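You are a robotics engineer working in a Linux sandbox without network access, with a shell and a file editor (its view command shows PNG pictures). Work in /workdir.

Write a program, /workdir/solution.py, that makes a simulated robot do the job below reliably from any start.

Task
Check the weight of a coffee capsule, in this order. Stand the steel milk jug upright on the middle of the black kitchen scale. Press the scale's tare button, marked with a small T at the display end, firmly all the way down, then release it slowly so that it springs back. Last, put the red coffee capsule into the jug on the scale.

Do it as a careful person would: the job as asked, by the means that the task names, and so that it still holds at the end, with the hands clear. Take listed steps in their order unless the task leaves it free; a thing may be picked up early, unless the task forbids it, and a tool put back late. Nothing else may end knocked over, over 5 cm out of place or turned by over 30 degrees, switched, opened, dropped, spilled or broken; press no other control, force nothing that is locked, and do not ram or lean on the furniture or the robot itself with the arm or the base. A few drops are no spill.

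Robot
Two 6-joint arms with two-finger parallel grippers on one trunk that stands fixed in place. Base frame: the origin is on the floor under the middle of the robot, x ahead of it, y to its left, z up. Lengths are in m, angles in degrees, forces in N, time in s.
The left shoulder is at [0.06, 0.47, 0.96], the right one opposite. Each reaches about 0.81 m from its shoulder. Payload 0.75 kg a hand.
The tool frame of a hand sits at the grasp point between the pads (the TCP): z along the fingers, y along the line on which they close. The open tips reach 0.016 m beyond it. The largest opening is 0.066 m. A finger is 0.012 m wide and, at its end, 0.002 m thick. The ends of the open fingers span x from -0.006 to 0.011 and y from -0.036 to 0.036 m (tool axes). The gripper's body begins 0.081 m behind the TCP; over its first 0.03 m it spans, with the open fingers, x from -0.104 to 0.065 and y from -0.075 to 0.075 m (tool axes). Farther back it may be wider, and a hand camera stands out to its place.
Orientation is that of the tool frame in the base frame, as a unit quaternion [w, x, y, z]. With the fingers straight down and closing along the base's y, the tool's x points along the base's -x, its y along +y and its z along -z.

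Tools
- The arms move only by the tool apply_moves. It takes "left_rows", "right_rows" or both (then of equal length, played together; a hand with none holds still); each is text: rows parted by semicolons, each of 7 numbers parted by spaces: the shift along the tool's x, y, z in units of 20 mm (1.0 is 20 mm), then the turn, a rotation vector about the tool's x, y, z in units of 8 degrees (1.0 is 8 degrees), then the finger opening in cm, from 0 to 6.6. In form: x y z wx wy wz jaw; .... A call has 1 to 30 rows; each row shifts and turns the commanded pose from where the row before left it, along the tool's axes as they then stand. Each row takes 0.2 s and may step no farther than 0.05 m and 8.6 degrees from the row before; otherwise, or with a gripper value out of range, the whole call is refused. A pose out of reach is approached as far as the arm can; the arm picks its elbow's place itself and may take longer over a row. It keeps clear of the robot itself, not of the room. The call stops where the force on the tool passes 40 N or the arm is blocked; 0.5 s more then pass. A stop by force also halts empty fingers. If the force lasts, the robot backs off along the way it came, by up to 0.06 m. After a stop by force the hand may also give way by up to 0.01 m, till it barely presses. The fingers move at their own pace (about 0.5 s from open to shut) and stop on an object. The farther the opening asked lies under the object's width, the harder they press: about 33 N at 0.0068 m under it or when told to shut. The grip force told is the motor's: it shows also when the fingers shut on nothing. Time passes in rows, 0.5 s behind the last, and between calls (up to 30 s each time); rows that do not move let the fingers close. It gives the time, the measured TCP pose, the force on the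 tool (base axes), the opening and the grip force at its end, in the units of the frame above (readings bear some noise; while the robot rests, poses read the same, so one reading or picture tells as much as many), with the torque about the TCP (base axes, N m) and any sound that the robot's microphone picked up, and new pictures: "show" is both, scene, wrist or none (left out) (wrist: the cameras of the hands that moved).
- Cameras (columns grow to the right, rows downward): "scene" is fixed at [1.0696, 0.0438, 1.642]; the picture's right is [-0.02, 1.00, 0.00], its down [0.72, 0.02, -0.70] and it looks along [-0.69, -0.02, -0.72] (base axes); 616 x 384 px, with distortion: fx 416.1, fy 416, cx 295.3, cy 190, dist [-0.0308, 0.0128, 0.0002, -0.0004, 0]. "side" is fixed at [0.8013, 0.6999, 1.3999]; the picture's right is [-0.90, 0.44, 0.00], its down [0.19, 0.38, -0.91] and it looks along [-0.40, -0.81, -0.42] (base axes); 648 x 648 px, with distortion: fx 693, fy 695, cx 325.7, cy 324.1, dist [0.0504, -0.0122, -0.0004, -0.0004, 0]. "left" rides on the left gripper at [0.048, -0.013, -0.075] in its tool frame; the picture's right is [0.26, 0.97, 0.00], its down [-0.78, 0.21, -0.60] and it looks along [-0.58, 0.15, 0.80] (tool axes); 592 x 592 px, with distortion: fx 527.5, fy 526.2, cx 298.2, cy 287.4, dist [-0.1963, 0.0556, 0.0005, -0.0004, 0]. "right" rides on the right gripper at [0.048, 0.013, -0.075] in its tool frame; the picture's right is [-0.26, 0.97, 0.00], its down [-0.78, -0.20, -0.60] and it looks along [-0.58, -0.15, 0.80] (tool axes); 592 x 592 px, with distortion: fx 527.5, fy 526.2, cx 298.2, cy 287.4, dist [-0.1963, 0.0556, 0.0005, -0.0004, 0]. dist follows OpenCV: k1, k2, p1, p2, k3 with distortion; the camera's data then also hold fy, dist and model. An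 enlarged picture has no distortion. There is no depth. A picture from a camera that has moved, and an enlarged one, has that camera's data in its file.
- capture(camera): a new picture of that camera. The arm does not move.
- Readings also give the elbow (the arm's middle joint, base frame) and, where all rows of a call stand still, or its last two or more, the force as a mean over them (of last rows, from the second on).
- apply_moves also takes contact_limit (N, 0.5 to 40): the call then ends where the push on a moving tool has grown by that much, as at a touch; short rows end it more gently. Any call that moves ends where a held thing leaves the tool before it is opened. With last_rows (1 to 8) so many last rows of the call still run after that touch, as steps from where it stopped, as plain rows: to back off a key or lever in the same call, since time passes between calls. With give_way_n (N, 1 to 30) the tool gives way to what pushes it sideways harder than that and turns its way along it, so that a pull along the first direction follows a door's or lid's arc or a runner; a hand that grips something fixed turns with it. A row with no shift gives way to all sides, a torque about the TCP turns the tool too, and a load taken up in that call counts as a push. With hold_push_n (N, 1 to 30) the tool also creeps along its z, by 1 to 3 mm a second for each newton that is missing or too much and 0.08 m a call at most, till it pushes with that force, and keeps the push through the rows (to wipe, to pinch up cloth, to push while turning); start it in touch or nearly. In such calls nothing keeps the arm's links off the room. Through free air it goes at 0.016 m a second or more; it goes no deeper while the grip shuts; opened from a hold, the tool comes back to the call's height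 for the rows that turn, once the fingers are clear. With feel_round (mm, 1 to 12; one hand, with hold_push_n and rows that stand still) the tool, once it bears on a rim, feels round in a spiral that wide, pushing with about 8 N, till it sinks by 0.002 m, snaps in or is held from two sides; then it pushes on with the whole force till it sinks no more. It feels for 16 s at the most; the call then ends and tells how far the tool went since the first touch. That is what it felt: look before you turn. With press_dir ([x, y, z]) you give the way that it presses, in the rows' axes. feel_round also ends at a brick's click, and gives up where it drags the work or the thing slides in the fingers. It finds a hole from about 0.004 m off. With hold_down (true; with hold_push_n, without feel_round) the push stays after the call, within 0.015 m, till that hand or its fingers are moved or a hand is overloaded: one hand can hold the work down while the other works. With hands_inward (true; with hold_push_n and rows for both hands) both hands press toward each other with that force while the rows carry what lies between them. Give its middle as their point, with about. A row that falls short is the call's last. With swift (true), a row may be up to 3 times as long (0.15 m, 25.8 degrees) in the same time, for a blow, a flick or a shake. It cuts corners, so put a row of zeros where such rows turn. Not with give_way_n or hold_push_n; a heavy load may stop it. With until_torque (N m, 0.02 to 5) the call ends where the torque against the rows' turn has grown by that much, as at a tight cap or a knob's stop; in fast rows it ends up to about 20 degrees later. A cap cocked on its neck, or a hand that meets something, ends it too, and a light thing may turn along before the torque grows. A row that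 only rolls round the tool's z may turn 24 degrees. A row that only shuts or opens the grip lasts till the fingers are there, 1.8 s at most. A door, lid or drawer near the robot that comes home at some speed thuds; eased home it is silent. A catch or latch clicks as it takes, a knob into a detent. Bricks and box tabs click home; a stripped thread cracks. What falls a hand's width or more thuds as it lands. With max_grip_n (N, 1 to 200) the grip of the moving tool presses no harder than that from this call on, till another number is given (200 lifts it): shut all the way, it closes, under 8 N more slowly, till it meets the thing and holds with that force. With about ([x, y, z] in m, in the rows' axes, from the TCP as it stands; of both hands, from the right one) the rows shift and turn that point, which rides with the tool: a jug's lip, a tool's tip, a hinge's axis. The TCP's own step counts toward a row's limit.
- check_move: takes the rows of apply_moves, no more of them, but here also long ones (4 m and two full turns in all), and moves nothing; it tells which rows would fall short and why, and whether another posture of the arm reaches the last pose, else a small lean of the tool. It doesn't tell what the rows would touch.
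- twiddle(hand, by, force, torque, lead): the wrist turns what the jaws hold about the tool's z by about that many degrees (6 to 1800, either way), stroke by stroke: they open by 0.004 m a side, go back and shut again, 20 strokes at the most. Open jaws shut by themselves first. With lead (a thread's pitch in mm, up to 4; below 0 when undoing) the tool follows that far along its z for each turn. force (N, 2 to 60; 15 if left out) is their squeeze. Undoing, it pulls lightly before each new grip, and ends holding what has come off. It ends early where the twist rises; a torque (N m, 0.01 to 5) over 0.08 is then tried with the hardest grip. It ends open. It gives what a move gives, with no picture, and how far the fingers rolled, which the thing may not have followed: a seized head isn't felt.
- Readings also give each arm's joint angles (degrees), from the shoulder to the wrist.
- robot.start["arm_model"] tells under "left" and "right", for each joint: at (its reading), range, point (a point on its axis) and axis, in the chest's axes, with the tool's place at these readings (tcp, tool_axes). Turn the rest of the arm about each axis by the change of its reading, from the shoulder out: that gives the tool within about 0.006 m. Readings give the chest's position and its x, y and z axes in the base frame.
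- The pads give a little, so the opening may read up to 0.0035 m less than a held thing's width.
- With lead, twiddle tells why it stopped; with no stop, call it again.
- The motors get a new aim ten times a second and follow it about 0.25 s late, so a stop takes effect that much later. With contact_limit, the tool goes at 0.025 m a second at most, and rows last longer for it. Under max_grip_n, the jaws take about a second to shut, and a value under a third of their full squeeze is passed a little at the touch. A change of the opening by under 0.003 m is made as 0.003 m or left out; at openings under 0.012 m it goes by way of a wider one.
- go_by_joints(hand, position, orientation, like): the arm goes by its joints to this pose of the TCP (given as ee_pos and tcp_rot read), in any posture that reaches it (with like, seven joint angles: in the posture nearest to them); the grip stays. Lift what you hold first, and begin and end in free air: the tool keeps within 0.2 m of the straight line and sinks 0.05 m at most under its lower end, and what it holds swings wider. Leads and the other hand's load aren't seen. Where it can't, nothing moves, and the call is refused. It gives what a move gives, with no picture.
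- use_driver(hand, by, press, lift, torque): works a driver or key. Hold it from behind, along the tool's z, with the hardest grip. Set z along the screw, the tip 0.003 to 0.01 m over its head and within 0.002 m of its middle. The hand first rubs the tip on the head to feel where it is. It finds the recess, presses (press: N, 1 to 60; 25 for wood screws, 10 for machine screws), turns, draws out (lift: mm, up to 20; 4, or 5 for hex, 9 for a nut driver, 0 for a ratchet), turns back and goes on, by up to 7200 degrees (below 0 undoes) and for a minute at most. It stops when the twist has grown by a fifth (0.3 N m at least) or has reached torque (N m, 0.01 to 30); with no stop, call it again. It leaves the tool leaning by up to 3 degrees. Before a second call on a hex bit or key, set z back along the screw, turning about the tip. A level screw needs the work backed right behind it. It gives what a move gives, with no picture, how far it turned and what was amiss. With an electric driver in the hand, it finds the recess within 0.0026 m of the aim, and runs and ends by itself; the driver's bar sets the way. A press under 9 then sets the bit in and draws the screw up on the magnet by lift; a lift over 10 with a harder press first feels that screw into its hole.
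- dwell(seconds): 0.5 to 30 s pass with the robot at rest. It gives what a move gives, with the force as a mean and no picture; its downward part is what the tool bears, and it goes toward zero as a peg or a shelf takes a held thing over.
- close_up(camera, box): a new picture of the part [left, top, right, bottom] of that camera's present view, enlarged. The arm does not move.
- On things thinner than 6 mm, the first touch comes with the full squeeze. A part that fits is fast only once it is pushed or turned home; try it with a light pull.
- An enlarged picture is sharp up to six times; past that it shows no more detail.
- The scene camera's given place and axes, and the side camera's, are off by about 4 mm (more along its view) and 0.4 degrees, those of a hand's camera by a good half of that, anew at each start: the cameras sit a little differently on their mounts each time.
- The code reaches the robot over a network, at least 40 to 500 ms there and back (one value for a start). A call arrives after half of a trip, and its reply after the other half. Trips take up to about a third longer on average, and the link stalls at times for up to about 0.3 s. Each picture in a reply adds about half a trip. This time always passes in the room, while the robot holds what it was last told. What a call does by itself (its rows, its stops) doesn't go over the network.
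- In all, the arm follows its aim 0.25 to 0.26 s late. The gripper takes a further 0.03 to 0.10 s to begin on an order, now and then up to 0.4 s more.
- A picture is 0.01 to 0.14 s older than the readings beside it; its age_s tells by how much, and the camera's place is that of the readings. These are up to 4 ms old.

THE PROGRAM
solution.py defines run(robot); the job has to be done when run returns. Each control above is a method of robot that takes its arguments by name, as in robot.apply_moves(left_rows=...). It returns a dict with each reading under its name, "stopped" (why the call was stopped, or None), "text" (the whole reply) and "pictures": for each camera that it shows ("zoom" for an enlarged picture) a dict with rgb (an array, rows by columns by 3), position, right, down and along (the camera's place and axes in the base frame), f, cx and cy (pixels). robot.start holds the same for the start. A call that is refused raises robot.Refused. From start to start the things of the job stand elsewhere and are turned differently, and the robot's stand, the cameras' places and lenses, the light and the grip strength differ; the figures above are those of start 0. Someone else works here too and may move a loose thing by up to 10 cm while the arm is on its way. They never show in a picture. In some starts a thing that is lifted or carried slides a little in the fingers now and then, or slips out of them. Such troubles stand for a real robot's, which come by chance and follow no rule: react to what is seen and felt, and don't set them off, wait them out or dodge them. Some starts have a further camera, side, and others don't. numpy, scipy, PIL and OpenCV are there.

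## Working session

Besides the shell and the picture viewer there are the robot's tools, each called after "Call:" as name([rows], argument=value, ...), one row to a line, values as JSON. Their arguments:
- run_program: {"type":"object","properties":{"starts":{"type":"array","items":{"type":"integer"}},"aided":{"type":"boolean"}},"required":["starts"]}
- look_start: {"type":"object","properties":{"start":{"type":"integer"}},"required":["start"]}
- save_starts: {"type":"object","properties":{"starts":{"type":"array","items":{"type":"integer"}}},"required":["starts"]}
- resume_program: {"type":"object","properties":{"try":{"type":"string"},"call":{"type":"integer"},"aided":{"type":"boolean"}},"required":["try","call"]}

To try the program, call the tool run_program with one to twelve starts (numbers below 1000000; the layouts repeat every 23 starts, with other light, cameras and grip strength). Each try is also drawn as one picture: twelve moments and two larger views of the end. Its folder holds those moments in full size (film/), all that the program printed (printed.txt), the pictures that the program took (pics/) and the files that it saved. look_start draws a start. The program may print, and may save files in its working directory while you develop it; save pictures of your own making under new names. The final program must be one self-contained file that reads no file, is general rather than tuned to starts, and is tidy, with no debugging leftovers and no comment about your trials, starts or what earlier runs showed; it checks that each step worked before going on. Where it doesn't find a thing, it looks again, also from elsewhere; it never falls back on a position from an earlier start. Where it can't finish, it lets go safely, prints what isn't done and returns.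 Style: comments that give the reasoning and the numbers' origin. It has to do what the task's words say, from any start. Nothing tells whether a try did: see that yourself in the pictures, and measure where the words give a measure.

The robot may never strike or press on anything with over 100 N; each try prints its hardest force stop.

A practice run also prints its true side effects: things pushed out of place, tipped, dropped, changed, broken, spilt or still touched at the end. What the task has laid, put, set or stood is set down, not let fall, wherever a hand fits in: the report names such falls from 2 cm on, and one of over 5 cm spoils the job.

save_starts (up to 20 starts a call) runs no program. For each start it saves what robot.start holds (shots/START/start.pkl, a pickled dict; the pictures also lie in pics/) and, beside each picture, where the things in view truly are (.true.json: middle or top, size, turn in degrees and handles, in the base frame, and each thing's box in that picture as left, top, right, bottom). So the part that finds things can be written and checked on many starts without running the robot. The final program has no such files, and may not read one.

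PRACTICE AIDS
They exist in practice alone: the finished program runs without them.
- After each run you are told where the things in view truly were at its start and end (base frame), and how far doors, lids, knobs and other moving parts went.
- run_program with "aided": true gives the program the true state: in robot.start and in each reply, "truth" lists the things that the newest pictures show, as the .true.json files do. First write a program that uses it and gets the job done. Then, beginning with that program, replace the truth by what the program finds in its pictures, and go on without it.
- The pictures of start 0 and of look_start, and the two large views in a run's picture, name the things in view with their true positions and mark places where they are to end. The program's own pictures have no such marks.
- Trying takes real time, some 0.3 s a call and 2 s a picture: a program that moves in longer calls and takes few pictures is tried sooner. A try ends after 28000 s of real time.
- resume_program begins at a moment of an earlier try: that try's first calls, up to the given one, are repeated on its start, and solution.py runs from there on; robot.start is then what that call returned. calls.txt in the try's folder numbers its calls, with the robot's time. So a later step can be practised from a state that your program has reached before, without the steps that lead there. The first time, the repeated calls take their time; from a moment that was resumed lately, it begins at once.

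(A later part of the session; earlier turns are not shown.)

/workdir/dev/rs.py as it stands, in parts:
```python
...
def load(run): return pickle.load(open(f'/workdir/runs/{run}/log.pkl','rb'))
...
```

```bash
cd /workdir; cat src/60_planner.py src/70_job.py
```

```text
# ---------------------------------------------------------------- choosing hands and grasps

APPROACH = 0.05                             # hands line up this far back along their fingers
LIFT = 0.05                                 # clears the scale by 3 cm, and is no height to fall from
# The fingers come in about 1.5 cm off each side of the handle, and 1 cm off the capsule's cup.
OPENING = {"jug": 0.036, "capsule": 0.046}


def plain_grasps(name):
    """Hand poses in a thing's frame that come from its +x side, and what each costs.
    Leaning adds reach; past 52 degrees the hand's camera would come down on the worktop."""
    lean = np.arange(4, 53, 4) * DEG
    if name == "capsule":                   # by the cup, with the tips 1 cm up, clear of the flange
        return hand_at((0, 0, 0.015), np.pi, lean) @ shift(z=0.006), lean / (90 * DEG)
    # The top of the handle runs across the pads' whole width, so the jug cannot swing down.
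    return hand_at((0.051, 0, 0.068), np.pi, lean), abs(lean - 25 * DEG) / (90 * DEG)


def all_grasps(name):
    ways, costs = plain_grasps(name)
    if name == "capsule":
        headings = turn(Z, np.arange(0, 360, 10) * DEG)
        return (headings[:, None] @ ways).reshape(-1, 4, 4), np.tile(costs, len(headings))
    # Where the handle points away, the wall is pinched 18 mm deep, clear of handle and spout.
    # The hand leans along the wall, with the covered part of the pads centred on it.
    azimuth, heading, lean = combinations(np.outer((1, -1), np.arange(50, 131, 10)).ravel(),
                                          (90, -90), np.arange(0, 31, 5))
    tips = np.stack(np.broadcast_arrays(JUG_RIM - 0.001, 0.009 * np.tan(lean) * np.sign(heading),
                                        JUG_HEIGHT - 0.018), axis=-1)
    pinches = turn(Z, azimuth) @ hand_at(tips, heading, lean)
    return np.concatenate([ways, pinches]), np.r_[costs, 1 + lean + 0.3 * np.cos(azimuth) ** 2]


class Planner(Looker):
    """Weighs the ways to do a step. A cost of 1 is a slight drawback, 4 a real risk."""

    RELAY_COST, WORST_COST = 2.0, 14.0
    YAWS = np.arange(0, 360, 15) * DEG

    def pan(self):
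        return self.belief.thing("scale") @ shift(*PAN)

    def worker(self):
        """The arm that works at the scale: the one whose shoulder is nearer."""
        return min(self.arms.values(), key=lambda arm: norm(self.pan()[:3, 3] - SHOULDER[arm.side]))

    def strain(self, arm, tools):
        """The cost of reaching these poses and of lining up behind them. A stretched arm is
        less exact and reads much friction, so an elbow bend of 30 degrees costs 1."""
        joints = self.belief.joints(arm.side, np.stack([tools, tools @ shift(z=-APPROACH)]))
        spare = leeway(joints)
        cost = np.maximum(3 - joints[..., BEND] / (15 * DEG), 0) ** 2
        return np.where(spare > 0, cost + np.maximum(1 - spare / (10 * DEG), 0), np.inf).max(axis=0)

    def crowding(self, arm, tools, opening, ignore):
        """The cost of what is near a hand that comes to these poses and leaves them:
        1 for a gap of 1 cm, 4 for a touch."""
        lined_up = tools @ shift(z=-APPROACH)
        stages = np.stack([tools, tools @ shift(z=-APPROACH / 2), lined_up,
                           self.lifted(arm, tools, LIFT), self.lifted(arm, lined_up, LIFT)])
        return np.maximum(2 - self.clearance(arm, stages, opening, ignore).min(axis=0) / 0.01, 0) ** 2

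    def pick_costs(self, arm, name, ways):
        tools = self.belief.thing(name) @ ways
        costs = self.strain(arm, tools) + 0.4 * (arm is not self.busy)      # no idle change of arms
        near = np.isfinite(costs)
        if near.any():
            costs[near] += self.crowding(arm, tools[near], OPENING[name], [name])
        return costs

    def best_carry(self, arm, name, ways, costs, goals, goal_costs):
        """The cheapest pair of a grasp and a place to set the thing down with it."""
        chosen = np.argsort(costs)[:40]
        here = self.belief.thing(name)
        start, stops, end = here[:2, 3], goals[:, :2, 3], self.pan()[:2, 3]
        detour = norm(stops - start) + norm(end - stops) - norm(end - start)
        turning = abs(wrap(bearing(goals[:, :3, X]) - bearing(here[:3, X])))
        totals = (costs[chosen, None] + self.strain(arm, goals @ ways[chosen, None])
                  + goal_costs + detour / 0.3 + turning / (600 * DEG))
        way, goal = np.unravel_index(np.argsort(totals, axis=None)[:100], totals.shape)
        grasps = ways[chosen[way]]
        totals = totals[way, goal] + self.crowding(arm, goals[goal] @ grasps, OPENING[name], [name])
        best = totals.argmin()
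        return totals[best], arm, grasps[best], goals[goal[best]]

    def pan_goals(self):
        """The jug's poses on the pan. Its handle should not stand in the way to the button."""
        off_button = abs(wrap(self.YAWS - bearing(BUTTON - PAN)))
        return self.pan() @ turn(Z, self.YAWS), np.maximum(1 - off_button / (70 * DEG), 0)

    def relay_goals(self, name):
        """Poses on bare worktop where the working arm can take a thing over, with their costs."""
        worker, (ways, costs) = self.worker(), plain_grasps(name)
        if name == "jug":
            goals, extra = self.pan_goals()
            costs = costs + (self.strain(worker, goals @ ways[:, None]) + extra).min(axis=1)
        x, y = np.mgrid[0.2:0.75:0.02, -0.5:0.5:0.02].reshape(2, -1)
        spots = shift(x, y, self.belief.table)
        radius = JUG_FOOT if name == "jug" else CAPSULE_FLANGE[0, 0]
        room = self.gap(spots[:, :3, 3], [name]) - radius
        spots, room = spots[room > 0.015], room[room > 0.015]
        if name == "jug":                   # it can also just be turned round where it stands
            spots, room = np.r_[spots, [shift(*self.belief.thing(name)[:3, 3])]], np.r_[room, 0.04]
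        goals = spots[:, None] @ turn(Z, self.YAWS)
        onward = np.min([self.strain(worker, goals @ way) + cost
                         for way, cost in zip(ways[::2], costs[::2])], axis=0)
        to_worker = bearing(SHOULDER[worker.side] - goals[..., :3, 3])
        onward += abs(wrap(self.YAWS - to_worker)) / (120 * DEG)
        if name == "capsule":               # it can be taken from any side, however it was put down
            onward[:] = onward.min(axis=1, keepdims=True)
        onward += np.maximum(2.5 - room[:, None] / 0.02, 0) ** 2
        return goals[onward < self.WORST_COST / 2], onward[onward < self.WORST_COST / 2]

    def plan(self, name):
        """The next move of a thing: the arm, the grasp, and the pose to set it down at, which
        is None for the jug's inside. If the working arm cannot well take the thing and bring
        it there in one go, either arm first puts it where it can."""
        worker, (ways, costs) = self.worker(), all_grasps(name)
        picks = {arm: costs + self.pick_costs(arm, name, ways) for arm in self.arms.values()}
        if name == "jug":
            options = [self.best_carry(worker, name, ways, picks[worker], *self.pan_goals())]
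        else:
            options = [(picks[worker].min(), worker, ways[picks[worker].argmin()], None)]
        if options[0][0] > self.RELAY_COST + min(pick.min() for pick in picks.values()):
            goals, onward = self.relay_goals(name)
            options += [self.best_carry(arm, name, ways, pick, goals, onward + self.RELAY_COST)
                        for arm, pick in picks.items() if len(goals) and np.isfinite(pick.min())]
        cost, *move = min(options, key=lambda option: option[0])
        if cost > self.WORST_COST:
            raise Trouble(f"neither hand has a safe way to move the {name}")
        return move

    def plan_press(self, arm):
        """The pose, in the scale's frame, with the shut fingertips' lowest edge on the button."""
        scale = self.belief.thing("scale")
        button = place(scale, BUTTON[None])[0]
        heading, lean, roll = combinations(np.arange(-45, 46, 15), np.arange(10, 51, 5),
                                           np.arange(-60, 61, 20))
        tools = hand_at(button, bearing(button - SHOULDER[arm.side]) + heading, lean, roll)
        corners = place(tools, np.concatenate([finger_corners(0, side, 0) for side in (1, -1)]))
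        lowest = np.exp((button[Z] - corners[..., Z:]) / 0.001)     # those within a millimetre count
        tools[:, :3, 3] += button - (corners * lowest).sum(axis=1) / lowest.sum(axis=1)
        costs = (self.strain(arm, tools) + lean + 0.5 * abs(roll) + 0.2 * abs(heading)
                 + self.crowding(arm, tools, 0.03, ["scale", "clutter"]))
        if costs.min() > self.WORST_COST:
            raise Trouble("the hand has no safe way to the tare button")
        return np.linalg.inv(scale) @ tools[costs.argmin()]

    def plan_drop(self, arm, opening):
        """The pose with the capsule as deep in the jug as the fingers go at this opening.
        They widen too fast to reach the bottom."""
        mouth = self.middle("jug")
        heading, lean = combinations(np.arange(-30, 31, 15), np.arange(0, 66, 5))
        tools = hand_at(mouth, bearing(mouth - SHOULDER[arm.side]) + heading, lean) @ shift(z=0.007)
        points = place(tools, hand_points(opening)) - mouth
        # All that comes within 6 mm of the wall, or over the handle, stays 4 mm over the rim.
        radius = norm(points[..., :2])
        over_jug = (radius > JUG_RIM - 0.006) & (radius < HANDLE[:, 0].max() + 0.015)
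        depth = np.where(over_jug, points[..., Z], np.inf).min(axis=1) - 0.004
        tools[:, Z, 3] -= depth
        costs = self.strain(arm, tools) - depth / 0.02 + 0.2 * abs(heading)
        if costs.min() > self.WORST_COST:
            raise Trouble("the hand cannot reach into the jug")
        return tools[costs.argmin()]


# ---------------------------------------------------------------- the job

class Job(Planner):
    # The squeeze: all there is for the steel jug, little for the thin capsule.
    SQUEEZE = {"jug": 200, "capsule": 8}
    # What the opening reads on the jug's wall or handle, and on the capsule's cup.
    HELD_WIDTH = {"jug": (0.0012, 0.011), "capsule": (0.019, 0.033)}
    # How well a thing's place is known after it has been set down: it may have slid in the grip.
    SET_DOWN = (0.008, 0.008, 10 * DEG)

    def __init__(self, robot):
        super().__init__(robot)
        self.tared = self.loaded = False

    def holds(self, arm, name):
        least, most = self.HELD_WIDTH[name]
        return arm.jaw == 0 and least < arm.opening < most

    def check_hold(self, arm, name):
        if not self.holds(arm, name):
            raise Trouble(f"the {name} is not in the fingers")

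    def let_go(self, arm, name):
        arm.set_jaw(OPENING[name])
        self.straight(arm, self.where(arm) @ shift(z=-APPROACH))

    def grasp(self, arm, name, grasp):
        self.travel(arm, self.belief.thing(name) @ grasp @ shift(z=-APPROACH))
        self.confirm(arm, name)
        arm.set_jaw(OPENING[name])
        self.settle(arm, self.belief.thing(name) @ grasp)
        arm.set_jaw(0, self.SQUEEZE[name])
        if not self.holds(arm, name):
            self.let_go(arm, name)
            self.belief.put(name, self.belief[name], self.belief.stands_on[name], self.SET_DOWN)
            raise Trouble(f"the fingers missed the {name}")

    def carry_level(self, arm, grasp, goal):
        """Takes the jug to over `goal`, upright and low. The wrist goes straight, which keeps
        it in reach, while the hand turns the way that its roll joint allows."""
        start = self.where(arm) @ np.linalg.inv(grasp)
        start = shift(*start[:2, 3], goal[Z, 3]) @ turn(Z, bearing(start[:3, X]))
        wrists = np.array([start, goal]) @ grasp @ shift(z=-HAND_LENGTH)
        waist = bearing(wrists[:, :3, 3] - SHOULDER[arm.side])
        yaw = np.diff(waist + wrap(bearing(-wrists[:, :3, X]) - waist))[0]
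        count = int(max(abs(yaw) / (6 * DEG), norm(goal[:3, 3] - start[:3, 3]) / 0.02)) + 2
        path = turn(Z, np.linspace(0, yaw, count)) @ wrists[0]
        path[:, :3, 3] = np.linspace(*wrists[:, :3, 3], count)
        height = self.belief.table + LIFT - goal[Z, 3]
        tools = self.lifted(arm, path @ shift(z=HAND_LENGTH), height)
        self.follow(arm, self.belief.joints(arm.side, tools), 0.03)

    def set_down(self, arm, name, grasp, goal):
        """Brings a held thing to stand at `goal`; the fingers still hold it."""
        tool = goal @ grasp
        if name == "jug":
            self.carry_level(arm, grasp, goal)
        else:
            self.travel(arm, self.lifted(arm, tool, LIFT))
        self.check_hold(arm, name)
        self.swing(arm, self.lifted(arm, tool, 0.015))
        # Aiming 5 mm too low makes sure of the touch; the soft arm presses with some 4 N.
        self.swing(arm, self.lifted(arm, tool, -0.005), 0.004, learn=False)
        height = SCALE_TOP if goal[Z, 3] > self.belief.table + SCALE_TOP / 2 else 0.0
        self.belief.put(name, [*goal[:2, 3], bearing(goal[:3, X])], height, self.SET_DOWN)
        if height:
            self.check_unmoved("scale")

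    def put_into_jug(self, arm):
        opening = arm.opening + 0.008       # the pads give by up to 3.5 mm; the rest frees it
        tool = self.plan_drop(arm, opening)
        self.rise(arm)
        self.travel(arm, self.lifted(arm, tool, 0.06))
        self.check_unmoved("jug")
        self.swing(arm, self.lifted(arm, tool, 0.035))
        self.check_hold(arm, "capsule")
        self.settle(arm, tool)
        arm.set_jaw(opening)
        self.rise(arm)

    def move(self, name):
        """Moves a thing one stage on. What has become of it, the next step's looks will tell."""
        self.park()
        self.free = FreeMap()
        for camera in self.fixed_views:
            self.map_clutter(self.fixed_view(camera))
        arm = self.plan(name)[0]
        if arm is self.worker():
            self.inspect(arm, "scale" if name == "jug" else "jug")
            if name == "capsule" and not self.jug_centred():
                return
        self.inspect(arm, name)
        best_arm, grasp, goal = self.plan(name)
        if best_arm is not arm:
            return
        self.grasp(arm, name, grasp)
        origin = self.belief.thing(name)
        del self.belief.stands_on[name]
        try:
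            self.swing(arm, self.lifted(arm, origin @ grasp, LIFT))
            self.check_hold(arm, name)
            if goal is None:
                self.put_into_jug(arm)
            else:
                self.set_down(arm, name, grasp, goal)
                self.let_go(arm, name)
        except Trouble:
            self.belief.stands_on.pop(name, None)
            if self.holds(arm, name):       # where it came from, there is room and the arm reaches
                self.swing(arm, self.lifted(arm, self.where(arm), 0.03))
                self.set_down(arm, name, grasp, origin)
                self.let_go(arm, name)
            raise

    def jug_centred(self):
        """Within 1 cm of the pan's middle; once tared, it is left alone up to 2 cm."""
        off = norm(self.belief.thing("jug")[:3, 3] - self.pan()[:3, 3])
        return self.belief.stands_on["jug"] > 0 and off < (0.02 if self.tared else 0.01)

    def jug_seen_centred(self):
        self.inspect(self.worker(), "jug")
        self.inspect(self.worker(), "scale")
        return self.jug_centred()

    def tare(self):
        arm = self.worker()
        press = self.plan_press(arm)
        self.travel(arm, self.lifted(arm, self.belief.thing("scale") @ press, LIFT))
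        self.confirm(arm, "scale")
        arm.set_jaw(0)
        tool = self.belief.thing("scale") @ press
        self.settle(arm, self.lifted(arm, tool, 0.008))
        # The button goes down by 2 mm. The arm gives about 1.4 mm for each newton, so aiming
        # 15 mm under its top holds it on its stop with 9 N. The release is at 5 mm a second.
        arm.heard = ""
        self.swing(arm, self.lifted(arm, tool, -0.015), 0.002, learn=False)
        self.swing(arm, self.lifted(arm, tool, 0.008), 0.001, learn=False)
        clicked = "click" in arm.heard
        self.rise(arm)
        if not clicked:
            raise Trouble("the tare button did not click")
        if self.read_display(arm) == "weight":
            raise Trouble("the display has not gone to zero")
        self.tared = True

    def capsule_in_jug(self):
        """The jug's inside is grey steel, so red in its mouth is the capsule or its mirror image."""
        def shows(view):
            return view is not None and view.red_in_jug(self.belief.in_view(view, "jug")) > 0.01
        if shows(self.inspect(self.worker(), "jug")):
            return True
        self.park()
        return any(shows(self.close_up(camera, self.middle("jug"), 0.08))
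                   for camera in self.fixed_views)

    def step(self):
        """Does the next thing that is due. Tells whether the job is done."""
        for name in "scale", "jug":
            if name not in self.belief.stands_on:
                self.find(name)
        if "capsule" not in self.belief.stands_on and not self.loaded:
            self.loaded = self.tared and self.capsule_in_jug()
            if not self.loaded:
                self.find("capsule")
        if not self.jug_centred():
            self.tared = self.loaded        # an empty jug that is set anew is tared anew
            self.move("jug")
        elif self.tared and not self.loaded:
            self.move("capsule")
        elif self.jug_seen_centred():
            if self.loaded:
                return True
            self.tare()
        return False

    def back_off(self):
        """Lets go of anything still held, low over the worktop, and lifts the hand clear."""
        arm = self.busy
        if arm:
            for name in self.HELD_WIDTH:
                if self.holds(arm, name):
                    low = 0.068 if name == "jug" else 0.01      # the tips' height in a grasp
                    drop = (self.where(arm) @ TIPS)[Z, 3] - self.belief.table - low
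                    self.swing(arm, self.lifted(arm, self.where(arm), -drop), 0.006, learn=False)
                    self.let_go(arm, name)
            self.rise(arm)

    def not_done(self):
        standing = {"scale", "jug"} <= self.belief.stands_on.keys() and self.jug_centred()
        steps = {"the jug is not on the middle of the scale": standing,
                 "the scale is not tared": self.tared, "the capsule is not in the jug": self.loaded}
        return [text for text, done in steps.items() if not done]

    def work(self):
        for arm in self.arms.values():
            arm.go_by_joints(self.parking(arm))
        # The job takes four to six steps; the rest is for troubles, but not one over and over.
        troubles = []
        for _ in range(25):
            try:
                self.back_off()
                if self.step():
                    break
            except (Trouble, self.robot.Refused) as trouble:
                print(f"Trouble: {trouble}.")
                troubles.append(str(trouble))
                if troubles.count(str(trouble)) == 4:
                    break


def run(robot):
    job = Job(robot)
    job.work()
    try:
        job.back_off()
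        job.park()
    except (Trouble, robot.Refused) as trouble:
        print(f"The hand could not be parked: {trouble}.")
    missing = job.not_done()
    print("Not done: " + "; ".join(missing) + "." if missing else "Done.")
```

```bash
cd /workdir; cat dev/dbg.py dev/rs.py dev/build.sh; ls runs | tail -20; ls runs/013*
```

```text
# ================= development only
import pickle as _pickle, time
np.set_printoptions(linewidth=200, suppress=True, precision=1)
DBG = open('debug.txt', 'w'); LOG = []; SEES = []; SPY = []
def say(*a): print(*a, file=DBG, flush=True)
def truth_of(things):
    out = {}
    for t in things:
        y = t.get('yaw', 0) * DEG
        if t['name'] == 'milk pitcher': out['jug'] = np.r_[np.array(t['centre'][:2]) - .0175 * np.array([np.cos(y), np.sin(y)]), y]; out['jugzt'] = (t['centre'][2], t['tilt'])
        if t['name'] == 'coffee capsule': out['capsule'] = np.r_[t['centre'][:2], 0]; out['capzt'] = (t['centre'][2], t['tilt'])
        if t['name'] == 'kitchen scale pan': y += np.pi / 2; out['scale'] = np.r_[np.array(t['top'][:2]) - .018 * np.array([np.cos(y), np.sin(y)]), y]
        if 'tare' in t['name']: out['button'] = t['now']
    return out
class Spy:
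    def __init__(s, r):
        s.r = r; s.start = r.start; s.Refused = r.Refused; s.truth = truth_of(r.start.get('truth', [])); s.clock = 0; s.last = r.start; LOG.append(('start', {}, r.start))
    def __getattr__(s, n):
        def call(**kw):
            try: rep = getattr(s.r, n)(**kw)
            except s.Refused as e: say('  REFUSED', n, e); raise
            s.truth.update(truth_of(rep.get('truth', []))); s.clock = rep.get('clock', s.clock)
            if 'left_ee_pos' in rep: s.last = rep
            LOG.append((n, kw, rep))
            if rep.get('stopped'): say('  STOP', len(LOG) - 1, rep['stopped'])
            if rep.get('heard'): say('  SOUND', len(LOG) - 1, rep['heard'])
            return rep
        return call
_follow = Arm.follow
def follow(s, path, *a, **k):
    r = _follow(s, path, *a, **k); g = forward(s.side, path[-1])
    say(f'  #{len(LOG)-1} t{s.robot.clock:.0f} {s.side} to', np.round((g @ TIPS)[:3, 3] * 1000), 'miss', (s.tool @ TIPS - g @ TIPS)[:3, 3] * 1000, 'bend', round(s.joints[2] / DEG), 'open', round(s.opening * 1000, 1), 'F', s.robot.last[s.side + '_ft_force'])
    return r
Arm.follow = follow
FITS = []; _fit = View.fit
def fit(s, *a):
    r = _fit(s, *a); FITS.append(f'{r[2]:.2f}/{r[3]:.1f}'); return r
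View.fit = fit
_see = Belief.see
def see(s, view, name, centre, span):
    FITS.clear(); old = s[name].copy(); pre = copy.deepcopy(s); r = _see(s, view, name, centre, span)
    t = SPY[0].truth.get(name); e = None
    if t is not None: e = (s[name] - t); e = np.array([e[0] * 1000, e[1] * 1000, wrap(e[2]) / DEG])
    ch = s[name] - old
    say(f' #{len(LOG)-1} SEE {view.camera} {name} {r}', ' '.join(FITS), 'chg', np.array([ch[0] * 1000, ch[1] * 1000, wrap(ch[2]) / DEG]), 'err', e, 'table', round(s.table * 1000, 1))
    SEES.append(dict(call=len(LOG) - 1, name=name, centre=centre, span=span, pre=pre.__dict__, post=copy.deepcopy(s).__dict__, ok=r, camera=view.camera,
                     mount=getattr(view, 'mount', None), visible=np.packbits(view.visible > .5), truth=dict(SPY[0].truth)))
    return r
Belief.see = see
def traced(cls, name, show):
    old = getattr(cls, name)
    def new(s, *a, **k):
        try: r = old(s, *a, **k)
        except Trouble as e:
            if name == 'step': say('TROUBLE', e)
            raise
        text = show(s, a, r)
        if text is not None: say(name.upper(), f'#{len(LOG)-1}', text)
        return r
    setattr(cls, name, new)
def _desc(s, arm, tool):
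    q = s.belief.joints(arm.side, tool); return 'lean%.0f bend%.0f roll%.0f' % (np.arccos(-tool[2, 2]) / DEG, q[2] / DEG, q[5] / DEG)
traced(Job, 'step', lambda s, a, r: None)
traced(Job, 'plan', lambda s, a, r: f"{a[0]} {r[0].side} {'rim' if a[0] == 'jug' and abs((r[1] @ TIPS)[1, 3]) > .01 else ''} {_desc(s, r[0], s.belief.thing(a[0]) @ r[1])} gap {1000 * s.clearance(r[0], s.belief.thing(a[0]) @ r[1], OPENING[a[0]], [a[0]]):.0f} -> " + ('jug' if r[2] is None else f"{r[2][:3, 3] * 1000} yaw {bearing(r[2][:3, 0]) / DEG:.0f}"))
traced(Job, 'plan_press', lambda s, a, r: _desc(s, a[0], s.belief.thing('scale') @ r))
traced(Job, 'plan_drop', lambda s, a, r: _desc(s, a[0], r))
traced(Job, 'jug_seen_centred', lambda s, a, r: f"{r} {(s.belief.thing('jug') - s.pan())[:2, 3] * 1000}")
traced(Job, 'grasp', lambda s, a, r: f"{a[1]} opening {a[0].opening * 1000:.1f}")
traced(View, 'read_display', lambda s, a, r: str(r))
traced(View, 'red_in_jug', lambda s, a, r: f"{s.camera} {r:.3f}")
_run = run
def run(robot):
    robot = Spy(robot); SPY.append(robot)
    try: _run(robot)
    except Exception:
        import traceback; print(traceback.format_exc())
    say('END clock', robot.clock, 'calls', len(LOG))
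    _pickle.dump(dict(log=LOG, sees=SEES), open('log.pkl', 'wb'))
# replay SEE calls: python3 dev/rs.py out cols size run:call[,call] ...
from tv import *
def load(run): return pickle.load(open(f'/workdir/runs/{run}/log.pkl','rb'))
def rebuild(d,e,key='pre'):
    pics=d['log'][e['call']][2]['pictures']; p=pics.get('zoom') or pics[e['camera']]
    v=View(e['camera'],p)
    if e['mount'] is not None: v.mount=e['mount']; v.tool=v.pose@np.linalg.inv(v.mount)
    v.visible=np.float32(np.unpackbits(e['visible'])[:v.visible.size].reshape(v.visible.shape))
    b=Belief(); b.__dict__.update(copy.deepcopy(e[key])); return v,b
if __name__=='__main__':
    ims=[]
    for a in sys.argv[4:]:
        run,calls=a.split(':'); d=load(run)
        for c in map(int,calls.split(',')):
            for e in d['sees']:
                if e['call']==c:
                    v,b=rebuild(d,e); FITS.clear(); r=b.see(v,e['name'],e['centre'],e['span']); print(run,c,e['name'],e['ok'],'now',r,FITS)
                    im=draw(v,b,[e['name']]); cv2.putText(im,f'{run} {c} {r}',(10,25),0,.8,(0,255,255),2); ims.append(im)
    mont(ims,int(sys.argv[2]),int(sys.argv[3]),sys.argv[1])
#!/bin/bash
# usage: build.sh [appendix files...]
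cd /workdir; cat src/[0-9]*.py > dev/sol.py; cat dev/sol.py "$@" > solution.py
003_start0
004_start0
005_start0
005_start10
005_start3
005_start5
006_start3
007_start0
007_start12
008_start4
009_start27
010_start27
011_start27
012_start19
012_start27
013_start0
013_start6
013_start8
runs/013_start0:
calls.txt
debug.txt
film
film.png
log.pkl
pics
printed.txt
solution.py

runs/013_start6:
calls.txt
debug.txt
film
film.png
log.pkl
pics
printed.txt
solution.py

runs/013_start8:
calls.txt
debug.txt
film
film.png
log.pkl
pics
printed.txt
solution.py
```

```bash
cd /workdir; cat runs/013_start0/debug.txt | head -60; cat runs/013_start0/calls.txt | cut -c1-260 | head -40
```

```text
 #4 SEE scene scale moved 0.98/1.0 chg [651.7 179.5  -0.1] err [-3.3 -0.5 -0.1] table 906.4
 #6 SEE scene jug moved 0.79/1.0 chg [ 413.7 -118.3  -68.6] err [-5.5 -2.4 -1.6] table 906.1
 #8 SEE scene capsule moved 1.00/1.0 chg [553.2 -78.    0. ] err [-2.8 -2.  -0. ] table 906.1
PLAN #10 jug right  lean24 bend66 roll-86 gap 44 -> [ 414.  -118.2  906.1] yaw 150
  #11 t22 right to [ 373. -142. 1094.] miss [0.4 1.  2.5] bend 36 open 65.9 F [-15.3, -16.0, -13.4]
 #13 SEE right jug there 0.85/1.0 chg [ 1.8 -2.  -0.2] err [-3.3 -4.3 -1.8] table 903.5
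PLAN #13 jug right  lean24 bend66 roll-85 gap 44 -> [ 415.8 -120.2  903.5] yaw 150
  #14 t27 right to [ 442. -184. 1017.] miss [ 0.2 -2.1  0.2] bend 60 open 65.9 F [21.8, 10.0, 5.3]
 #15 SEE right jug there 0.92/1.0 chg [ 5.1 -2.   0.5] err [ 1.8 -6.3 -1.4] table 903.9
  #17 t31 right to [ 440. -165.  974.] miss [-1.9  1.5  2.8] bend 64 open 35.9 F [3.7, 0.8, 7.2]
  #18 t32 right to [ 440. -165.  974.] miss [-0.3 -1.  -4.6] bend 65 open 35.9 F [-15.6, -7.1, -3.0]
  #19 t33 right to [ 440. -165.  974.] miss [2.6 1.4 2.5] bend 64 open 35.9 F [-0.2, 0.5, -9.9]
  #20 t34 right to [ 440. -165.  974.] miss [0.  0.2 1.6] bend 65 open 35.9 F [19.7, 9.6, 3.3]
GRASP #21 jug opening 5.2
  #22 t38 right to [ 436. -167. 1023.] miss [ 2.6 -1.2 -4.7] bend 64 open 4.8 F [1.5, 0.7, -9.1]
  STOP 23 stopped in row 11 (right hand): the held thing left the tool; the commanded pose is now the measured one
  #24 t42 right to [ 366.  -97. 1014.] miss [ 83.5 -11.9   8.3] bend 68 open 0.0 F [6.9, 4.5, -1.5]
TROUBLE the right arm stopped in row 11 (right hand): the held thing left the tool; the commanded pose is now the measured one
  #25 t44 right to [ 443. -113. 1068.] miss [-0.7 -0.6  1.9] bend 68 open 0.0 F [10.9, 9.2, 1.6]
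  #26 t47 right to [ 302. -462. 1149.] miss [0.2 2.2 1.1] bend 77 open 0.0 F [12.5, 0.5, 9.6]
 #28 SEE scene jug None 0.19/1.0 0.15/1.0 0.12/1.0 chg [0. 0. 0.] err [-113.    48.1  -56.4] table 903.9
 #29 SEE scene jug None 0.21/1.0 0.13/1.0 0.14/1.0 chg [0. 0. 0.] err [-113.    48.1  -56.4] table 903.9
 #30 SEE scene jug None 0.17/1.0 0.15/1.0 0.11/1.0 chg [0. 0. 0.] err [-113.    48.1  -56.4] table 903.9
 #31 SEE scene jug None 0.22/1.0 0.16/1.0 0.13/1.0 chg [0. 0. 0.] err [-113.    48.1  -56.4] table 903.9
 #32 SEE scene jug None 0.20/1.0 0.14/1.0 0.13/1.0 chg [0. 0. 0.] err [-113.    48.1  -56.4] table 903.9
 #33 SEE scene jug None 0.13/1.0 0.06/1.0 0.13/1.0 chg [0. 0. 0.] err [-113.    48.1  -56.4] table 903.9
 #35 SEE side jug None 0.17/1.0 0.22/1.0 0.12/1.0 chg [0. 0. 0.] err [-113.    48.1  -56.4] table 903.9
 #36 SEE side jug None 0.12/1.0 0.15/1.0 0.09/1.0 chg [0. 0. 0.] err [-113.    48.1  -56.4] table 903.9
 #37 SEE side jug None 0.17/1.0 0.30/1.0 0.14/1.0 chg [0. 0. 0.] err [-113.    48.1  -56.4] table 903.9
 #38 SEE side jug None 0.18/1.0 0.14/1.0 0.16/1.0 chg [0. 0. 0.] err [-113.    48.1  -56.4] table 903.9
 #39 SEE side jug None 0.16/1.0 0.13/1.0 0.09/1.0 chg [0. 0. 0.] err [-113.    48.1  -56.4] table 903.9
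 #40 SEE side jug None 0.16/1.0 0.12/1.0 0.12/1.0 chg [0. 0. 0.] err [-113.    48.1  -56.4] table 903.9
  #41 t68 left to [ 277.  394. 1154.] miss [ 1.1  2.7 -1.3] bend 78 open 65.9 F [11.2, -3.0, 8.9]
 #43 SEE left jug None 0.18/1.0 0.25/1.0 0.26/1.0 chg [0. 0. 0.] err [-113.    48.1  -56.4] table 903.9
  #44 t73 left to [ 477.  387. 1142.] miss [-1.3  0.7  2.2] bend 39 open 65.9 F [-20.2, 2.9, -15.0]
 #45 SEE left jug None 0.22/1.0 0.29/1.0 0.25/1.0 chg [0. 0. 0.] err [-113.    48.1  -56.4] table 903.9
  #46 t77 left to [ 427.  208. 1129.] miss [-1.2 -1.1 -3. ] bend 42 open 65.9 F [-0.8, 1.3, 5.7]
 #47 SEE left jug None 0.45/1.0 0.15/1.0 0.22/1.0 chg [0. 0. 0.] err [-113.    48.1  -56.4] table 903.9
  #48 t81 left to [ 274.  213. 1154.] miss [0.2 0.6 2. ] bend 58 open 65.9 F [10.7, -11.1, 10.1]
 #49 SEE left jug None 0.25/1.0 0.25/1.0 0.17/0.8 chg [0. 0. 0.] err [-113.    48.1  -56.4] table 903.9
  #50 t85 left to [ 324.  104. 1129.] miss [ 0.8 -0.4 -0.6] bend 42 open 65.9 F [-11.0, 16.2, -12.6]
 #51 SEE left jug None 0.26/1.0 0.20/1.0 0.14/1.0 chg [0. 0. 0.] err [-113.    48.1  -56.4] table 903.9
  #52 t90 left to [ 300.  470. 1150.] miss [ 0.1 -1.5  1.7] bend 77 open 65.9 F [12.2, -1.8, 8.6]
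  #53 t91 right to [ 276. -385. 1152.] miss [-1.9 -0.6 -0.4] bend 78 open 0.0 F [11.6, 3.3, 7.4]
 #55 SEE right jug None 0.16/1.0 0.12/1.0 0.17/1.0 chg [0. 0. 0.] err [-113.    48.1  -56.4] table 903.9
  #56 t96 right to [ 477. -380. 1140.] miss [-1.4  0.7 -4.2] bend 40 open 65.9 F [-18.7, -2.6, -12.9]
 #57 SEE right jug None 0.23/1.0 0.16/0.9 0.13/1.0 chg [0. 0. 0.] err [-113.    48.1  -56.4] table 903.9
  #58 t100 right to [ 424. -202. 1126.] miss [-0.9 -0.2 -2. ] bend 43 open 65.9 F [4.8, 2.7, 8.4]
 #59 SEE right jug None 0.14/1.0 0.12/1.0 0.49/1.0 chg [0. 0. 0.] err [-113.    48.1  -56.4] table 903.9
  #60 t104 right to [ 269. -207. 1152.] miss [2.1 0.1 2. ] bend 57 open 65.9 F [10.7, 13.4, 11.4]
 #61 SEE right jug None 0.24/0.8 0.21/1.0 0.17/1.0 chg [0. 0. 0.] err [-113.    48.1  -56.4] table 903.9
  #62 t107 right to [ 319.  -99. 1126.] miss [-1.1 -0.6 -0.6] bend 42 open 65.9 F [-10.2, -17.2, -12.5]
 #63 SEE right jug None 0.20/1.0 0.14/1.0 0.16/1.0 chg [0. 0. 0.] err [-113.    48.1  -56.4] table 903.9
TROUBLE the jug is nowhere to be seen
  #64 t110 right to [ 318. -100. 1126.] miss [0.6 1.9 0.5] bend 41 open 65.9 F [-11.2, -16.1, -14.9]
  #65 t113 right to [ 302. -462. 1149.] miss [-0.5 -1.4  2.4] bend 77 open 65.9 F [11.7, 0.1, 9.2]
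 #67 SEE scene jug None 0.20/1.0 0.17/1.0 0.12/1.0 chg [0. 0. 0.] err [-113.    48.1  -56.4] table 903.9
 #68 SEE scene jug None 0.22/1.0 0.17/1.0 0.16/1.0 chg [0. 0. 0.] err [-113.    48.1  -56.4] table 903.9
 #69 SEE scene jug None 0.18/1.0 0.16/1.0 0.10/1.0 chg [0. 0. 0.] err [-113.    48.1  -56.4] table 903.9
 #70 SEE scene jug None 0.20/1.0 0.17/1.0 0.12/1.0 chg [0. 0. 0.] err [-113.    48.1  -56.4] table 903.9
1 4.0 s go_by_joints
2 6.3 s go_by_joints
3 6.7 s capture
4 9.8 s close_up
5 10.7 s capture
6 14.8 s close_up
7 15.6 s capture
8 16.2 s close_up
9 16.9 s capture
10 17.5 s capture
11 21.6 s apply_moves
12 22.9 s apply_moves
13 23.2 s capture
14 27.4 s apply_moves
15 27.8 s capture
16 29.4 s apply_moves
17 31.1 s apply_moves
18 32.2 s apply_moves
19 33.3 s apply_moves
20 34.4 s apply_moves
21 35.7 s apply_moves
22 37.6 s apply_moves
23 41.1 s apply_moves
24 42.2 s go_by_joints
25 43.7 s apply_moves
26 47.2 s apply_moves
27 47.5 s capture
28 51.9 s close_up
29 52.7 s close_up
30 53.5 s close_up
31 54.5 s close_up
32 55.2 s close_up
33 56.1 s close_up
34 57.0 s capture
35 61.5 s close_up
36 62.3 s close_up
37 63.1 s close_up
38 64.0 s close_up
39 64.9 s close_up
40 65.9 s close_up
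```

View /workdir/runs/013_start0/film.png

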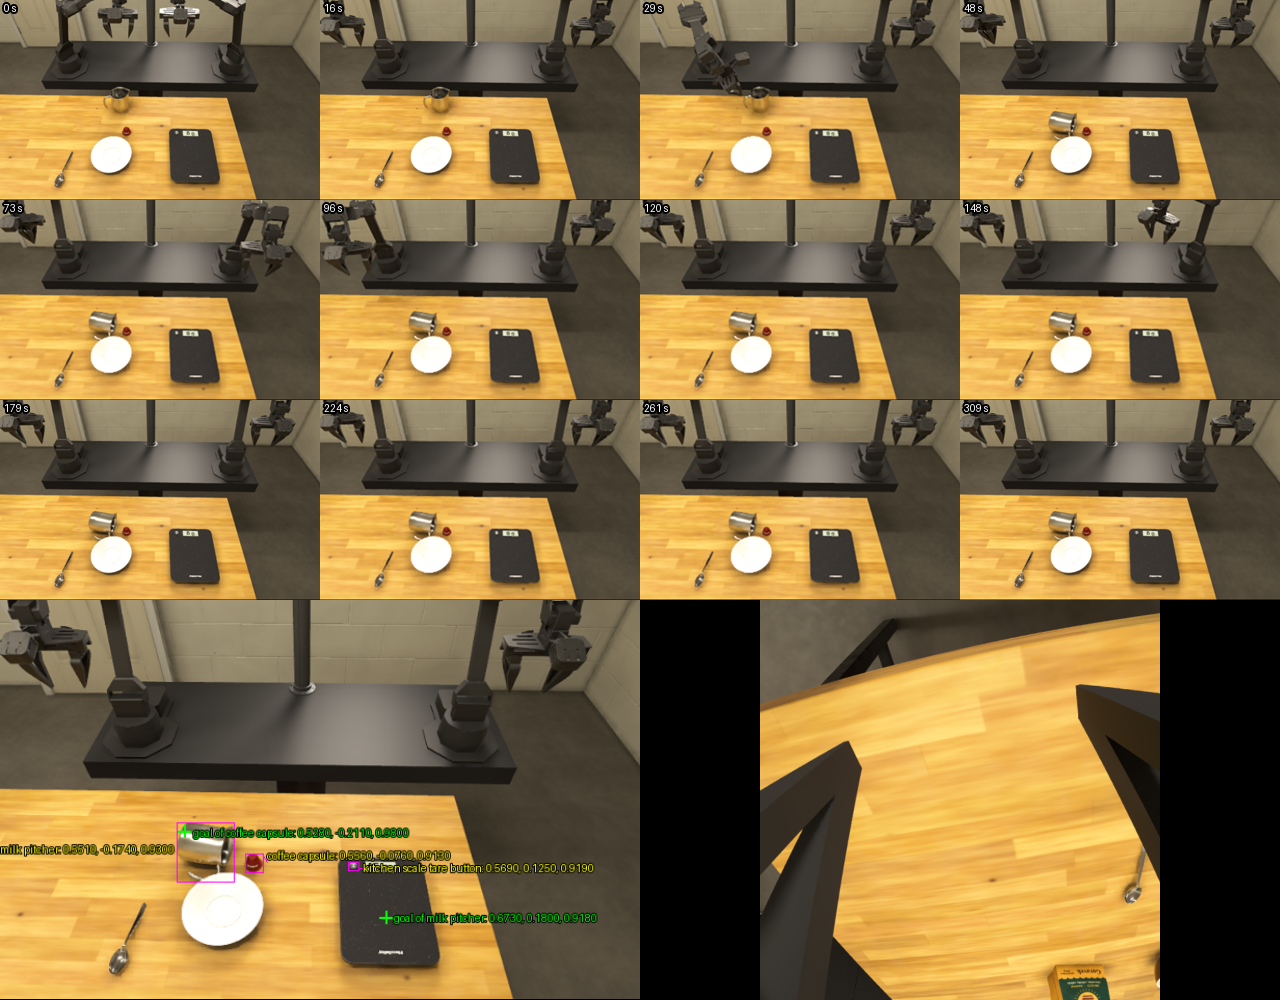

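```bash
cd /workdir; cp solution.py dev/solution_013.py; python3 - <<'E'
import pickle
d=pickle.load(open('runs/013_start0/log.pkl','rb'))
n,kw,rep=d['log'][23]
print(n,kw); print(rep['text'])
rows=kw['right_rows'].split(';')
open('solution.py','w').write(f'''
import numpy as np
ROWS={rows!r}
def run(robot):
    r=robot.capture(camera='right')
    for k in range(0,16,2):
        r=robot.apply_moves(right_rows=';'.join(ROWS[k:k+2]),show='both')
        t=[t for t in r.get('truth',[]) if 'pitcher' in t['name']]
        print(k,r['clock'],r['stopped'],r['right_opening'],r['right_gripper_force'],r['right_ee_pos'],[(x['centre'],x['yaw'],x['tilt']) for x in t])
        if r['stopped']: break
''')
for i in (21,22): print(d['log'][i][1], d['log'][i][2]['text'])
E
```

```text
apply_moves {'right_rows': '0.49391 -0.19115 0.72545 -0.30521 -0.04382 0.10961 0.00000;-0.38765 0.15626 -0.68288 0.25198 0.02489 -0.08937 0.00000;-0.42058 -0.20319 0.24598 0.27866 -0.02770 0.68872 0.00000;-0.39769 -0.15321 0.23565 0.27718 -0.02460 0.68900 0.00000;-0.37041 -0.10606 0.22294 0.27614 -0.02147 0.68909 0.00000;-0.33902 -0.06225 0.20801 0.27550 -0.01838 0.68900 0.00000;-0.30382 -0.02225 0.19106 0.27520 -0.01538 0.68876 0.00000;-0.26517 0.01352 0.17228 0.27519 -0.01251 0.68839 0.00000;-0.22349 0.04467 0.15188 0.27544 -0.00979 0.68791 0.00000;-0.17920 0.07088 0.13008 0.27591 -0.00722 0.68735 0.00000;-0.13279 0.09185 0.10711 0.27655 -0.00483 0.68671 0.00000;-0.08476 0.10736 0.08321 0.27735 -0.00261 0.68602 0.00000;-0.00336 0.11107 0.13938 0.27717 0.02248 0.68748 0.00000;0.00188 -0.02217 0.31987 -0.00135 0.07424 0.00358 0.00000;0.01424 0.12445 0.03412 0.28224 0.00125 0.68470 0.00000;0.27113 -0.04227 0.50262 0.02176 0.19417 0.00338 0.00000;0.06408 0.12097 0.00830 0.28902 0.00152 0.68424 0.00000;0.11343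 0.11373 -0.01779 0.28976 0.00188 0.68341 0.00000;0.16181 0.10086 -0.04352 0.29033 0.00224 0.68255 0.00000;0.20870 0.08245 -0.06861 0.29078 0.00265 0.68167 0.00000;0.25359 0.05866 -0.09280 0.29116 0.00315 0.68076 0.00000;0.29597 0.02972 -0.11582 0.29153 0.00373 0.67984 0.00000;0.33535 -0.00406 -0.13743 0.29195 0.00439 0.67889 0.00000;0.37128 -0.04231 -0.15738 0.29245 0.00512 0.67791 0.00000;0.40336 -0.08459 -0.17545 0.29308 0.00587 0.67689 0.00000;0.43125 -0.13040 -0.19141 0.29388 0.00663 0.67582 0.00000;0.45467 -0.17921 -0.20507 0.29486 0.00733 0.67467 0.00000;0.51266 -0.22998 -0.21639 0.29705 0.03596 0.67679 0.00000'}
clock: 41.1
left_ee_pos: [0.3061, 0.4695, 1.16]
left_tcp_rot: [-0.009, 0.001, 1.0, 0.0]
left_ft_force: [4.3, -0.3, 6.5]
left_wrist_torque: [-0.02, 0.42, 0.04]
left_opening: 0.0659
left_gripper_force: 0.0
left_joint angles: [0.1, -17.7, 0.0, 89.1, 0.0, 109.7, 0.0]
left_elbow: [0.0251, 0.4701, 1.2639]
right_ee_pos: [0.4471, -0.1118, 1.0372]
right_tcp_rot: [0.215, -0.495, 0.829, 0.144]
right_ft_force: [0.5, 1.4, -0.5]
right_wrist_torque: [-0.02, -0.15, -0.08]
right_opening: 0.0
right_gripper_force: 25.8
right_joint angles: [37.9, 15.4, 0.0, 79.0, 15.2, 59.2, -28.6]
right_elbow: [0.1679, -0.3861, 1.233]
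right joints allow a turn about the tool's z of: [200.0, -140.0]
chest position: [0.0, -0.0, 0.9601]
chest axes: [[1.0, 0.0, 0.0], [0.0, 1.0, 0.0], [0.0, 0.0, 1.0]]
stopped in row 11 (right hand): the held thing left the tool; the commanded pose is now the measured one
{'right_rows': '0.00000 -0.00000 0.00000 0.00000 0.00000 0.00000 0.00000', 'max_grip_n': 200} clock: 35.7
left_ee_pos: [0.3061, 0.4696, 1.1599]
left_tcp_rot: [-0.009, 0.001, 1.0, 0.0]
left_ft_force: [3.2, -1.2, 0.7]
left_mean force: [3.53, 0.28, 0.98]
left_wrist_torque: [-0.05, -0.12, -0.02]
left_opening: 0.0659
left_gripper_force: 0.0
left_joint angles: [0.1, -17.7, 0.0, 89.1, 0.0, 109.8, 0.0]
left_elbow: [0.0261, 0.4702, 1.2638]
right_ee_pos: [0.4407, -0.1688, 0.9912]
right_tcp_rot: [-0.128, 0.789, -0.566, -0.2]
right_ft_force: [-0.3, 0.2, -1.5]
right_mean force: [4.54, 3.26, -0.49]
right_wrist_torque: [0.23, -0.27, -0.17]
right_opening: 0.0052
right_gripper_force: 32.5
right_joint angles: [27.5, 22.7, 0.0, 76.0, 27.7, 79.6, -85.9]
right_elbow: [0.2111, -0.3909, 1.2141]
right joints allow a turn about the tool's z of: [260.0, -90.0]
chest position: [0.0, -0.0, 0.9601]
chest axes: [[1.0, 0.0, 0.0], [0.0, 1.0, 0.0], [0.0, 0.0, 1.0]]
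{'right_rows': '-0.13097 -0.07507 -0.17266 0.06752 0.05611 -0.04560 0.00000;-0.26241 0.04564 -0.52642 0.15717 -0.01984 -0.07812 0.00000;-0.26202 0.04549 -0.52694 0.15724 -0.02001 -0.07796 0.00000;-0.26163 0.04533 -0.52747 0.15730 -0.02018 -0.07780 0.00000;-0.26124 0.04517 -0.52800 0.15736 -0.02036 -0.07764 0.00000'} clock: 37.6
left_ee_pos: [0.3061, 0.4696, 1.16]
left_tcp_rot: [-0.009, 0.001, 1.0, 0.0]
left_ft_force: [2.7, 0.3, 1.6]
left_wrist_torque: [-0.04, -0.11, -0.03]
left_opening: 0.0659
left_gripper_force: 0.2
left_joint angles: [0.1, -17.7, 0.0, 89.1, 0.0, 109.8, 0.0]
left_elbow: [0.0251, 0.4701, 1.2639]
right_ee_pos: [0.4392, -0.1721, 1.0338]
right_tcp_rot: [-0.165, 0.795, -0.557, -0.174]
right_ft_force: [1.5, 0.7, -9.1]
right_wrist_torque: [-0.11, -0.12, 0.06]
right_opening: 0.0048
right_gripper_force: 33.2
right_joint angles: [27.5, 17.9, 0.0, 75.3, 26.9, 79.8, -85.7]
right_elbow: [0.1921, -0.4011, 1.2268]
right joints allow a turn about the tool's z of: [260.0, -90.0]
chest position: [0.0, -0.0, 0.9601]
chest axes: [[1.0, 0.0, 0.0], [0.0, 1.0, 0.0], [0.0, 0.0, 1.0]]
```

Call:
resume_program(try="013_start0", call=22, aided=true)

```text
start 0: the program ran to its end; ended at 52 s after 9 calls; force stops 0; side effects: milk pitcher tipped; milk pitcher is still touched; picture: runs/014_start0/film.png
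truly, at the start (base frame, m): milk pitcher middle [0.426, -0.132, 0.945], turned -67.0 degrees; kitchen scale pan top [0.673, 0.18, 0.918], turned -90.0 degrees; kitchen scale tare button middle [0.569, 0.125, 0.919], slid to -0.0 (shut 0.0, open 0.002); coffee capsule middle [0.556, -0.076, 0.913], turned 91.0 degrees
truly, at the end (base frame, m): milk pitcher middle [0.423, -0.104, 0.974], turned -124.0 degrees; kitchen scale pan top [0.673, 0.18, 0.918], turned -90.0 degrees; kitchen scale tare button middle [0.569, 0.125, 0.919], slid to -0.0 (shut 0.0, open 0.002); coffee capsule middle [0.556, -0.076, 0.913], turned 91.0 degrees; saucer middle [0.665, -0.12, 0.91], turned -90.0 degrees; kitchen scale middle [0.655, 0.18, 0.909], turned -90.0 degrees; teaspoon middle [0.72, -0.28, 0.907], turned -6.0 degrees
truly, parts that move: kitchen scale tare button slides from 0 (shut) to 2 (open) mm: -0 at the start, -0 to -0 on the way, -0 at the end
0 39.5 None 0.0048 33.3 [0.4395, -0.1721, 1.0378] [([0.428, -0.137, 0.993], -67.0, 7)]
2 41.2 None 0.0048 33.5 [0.4427, -0.153, 1.0394] [([0.437, -0.116, 0.996], -79.0, 6)]
4 42.9 None 0.0056 0.7 [0.4455, -0.1351, 1.0375] [([0.447, -0.099, 0.992], -90.0, 8)]
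6 44.5 None 0.0074 32.8 [0.4479, -0.1213, 1.0361] [([0.439, -0.138, 0.977], -105.0, 78)]
8 46.2 None 0.0074 33.4 [0.4473, -0.1109, 1.0342] [([0.434, -0.124, 0.976], -110.0, 77)]
10 47.9 None 0.0074 32.5 [0.4467, -0.1036, 1.0336] [([0.43, -0.113, 0.976], -118.0, 77)]
12 49.6 None 0.0074 33.1 [0.4461, -0.1005, 1.0341] [([0.428, -0.106, 0.978], -122.0, 76)]
14 51.4 None 0.0074 32.7 [0.4434, -0.0992, 1.0309] [([0.424, -0.103, 0.975], -124.0, 77)]
```

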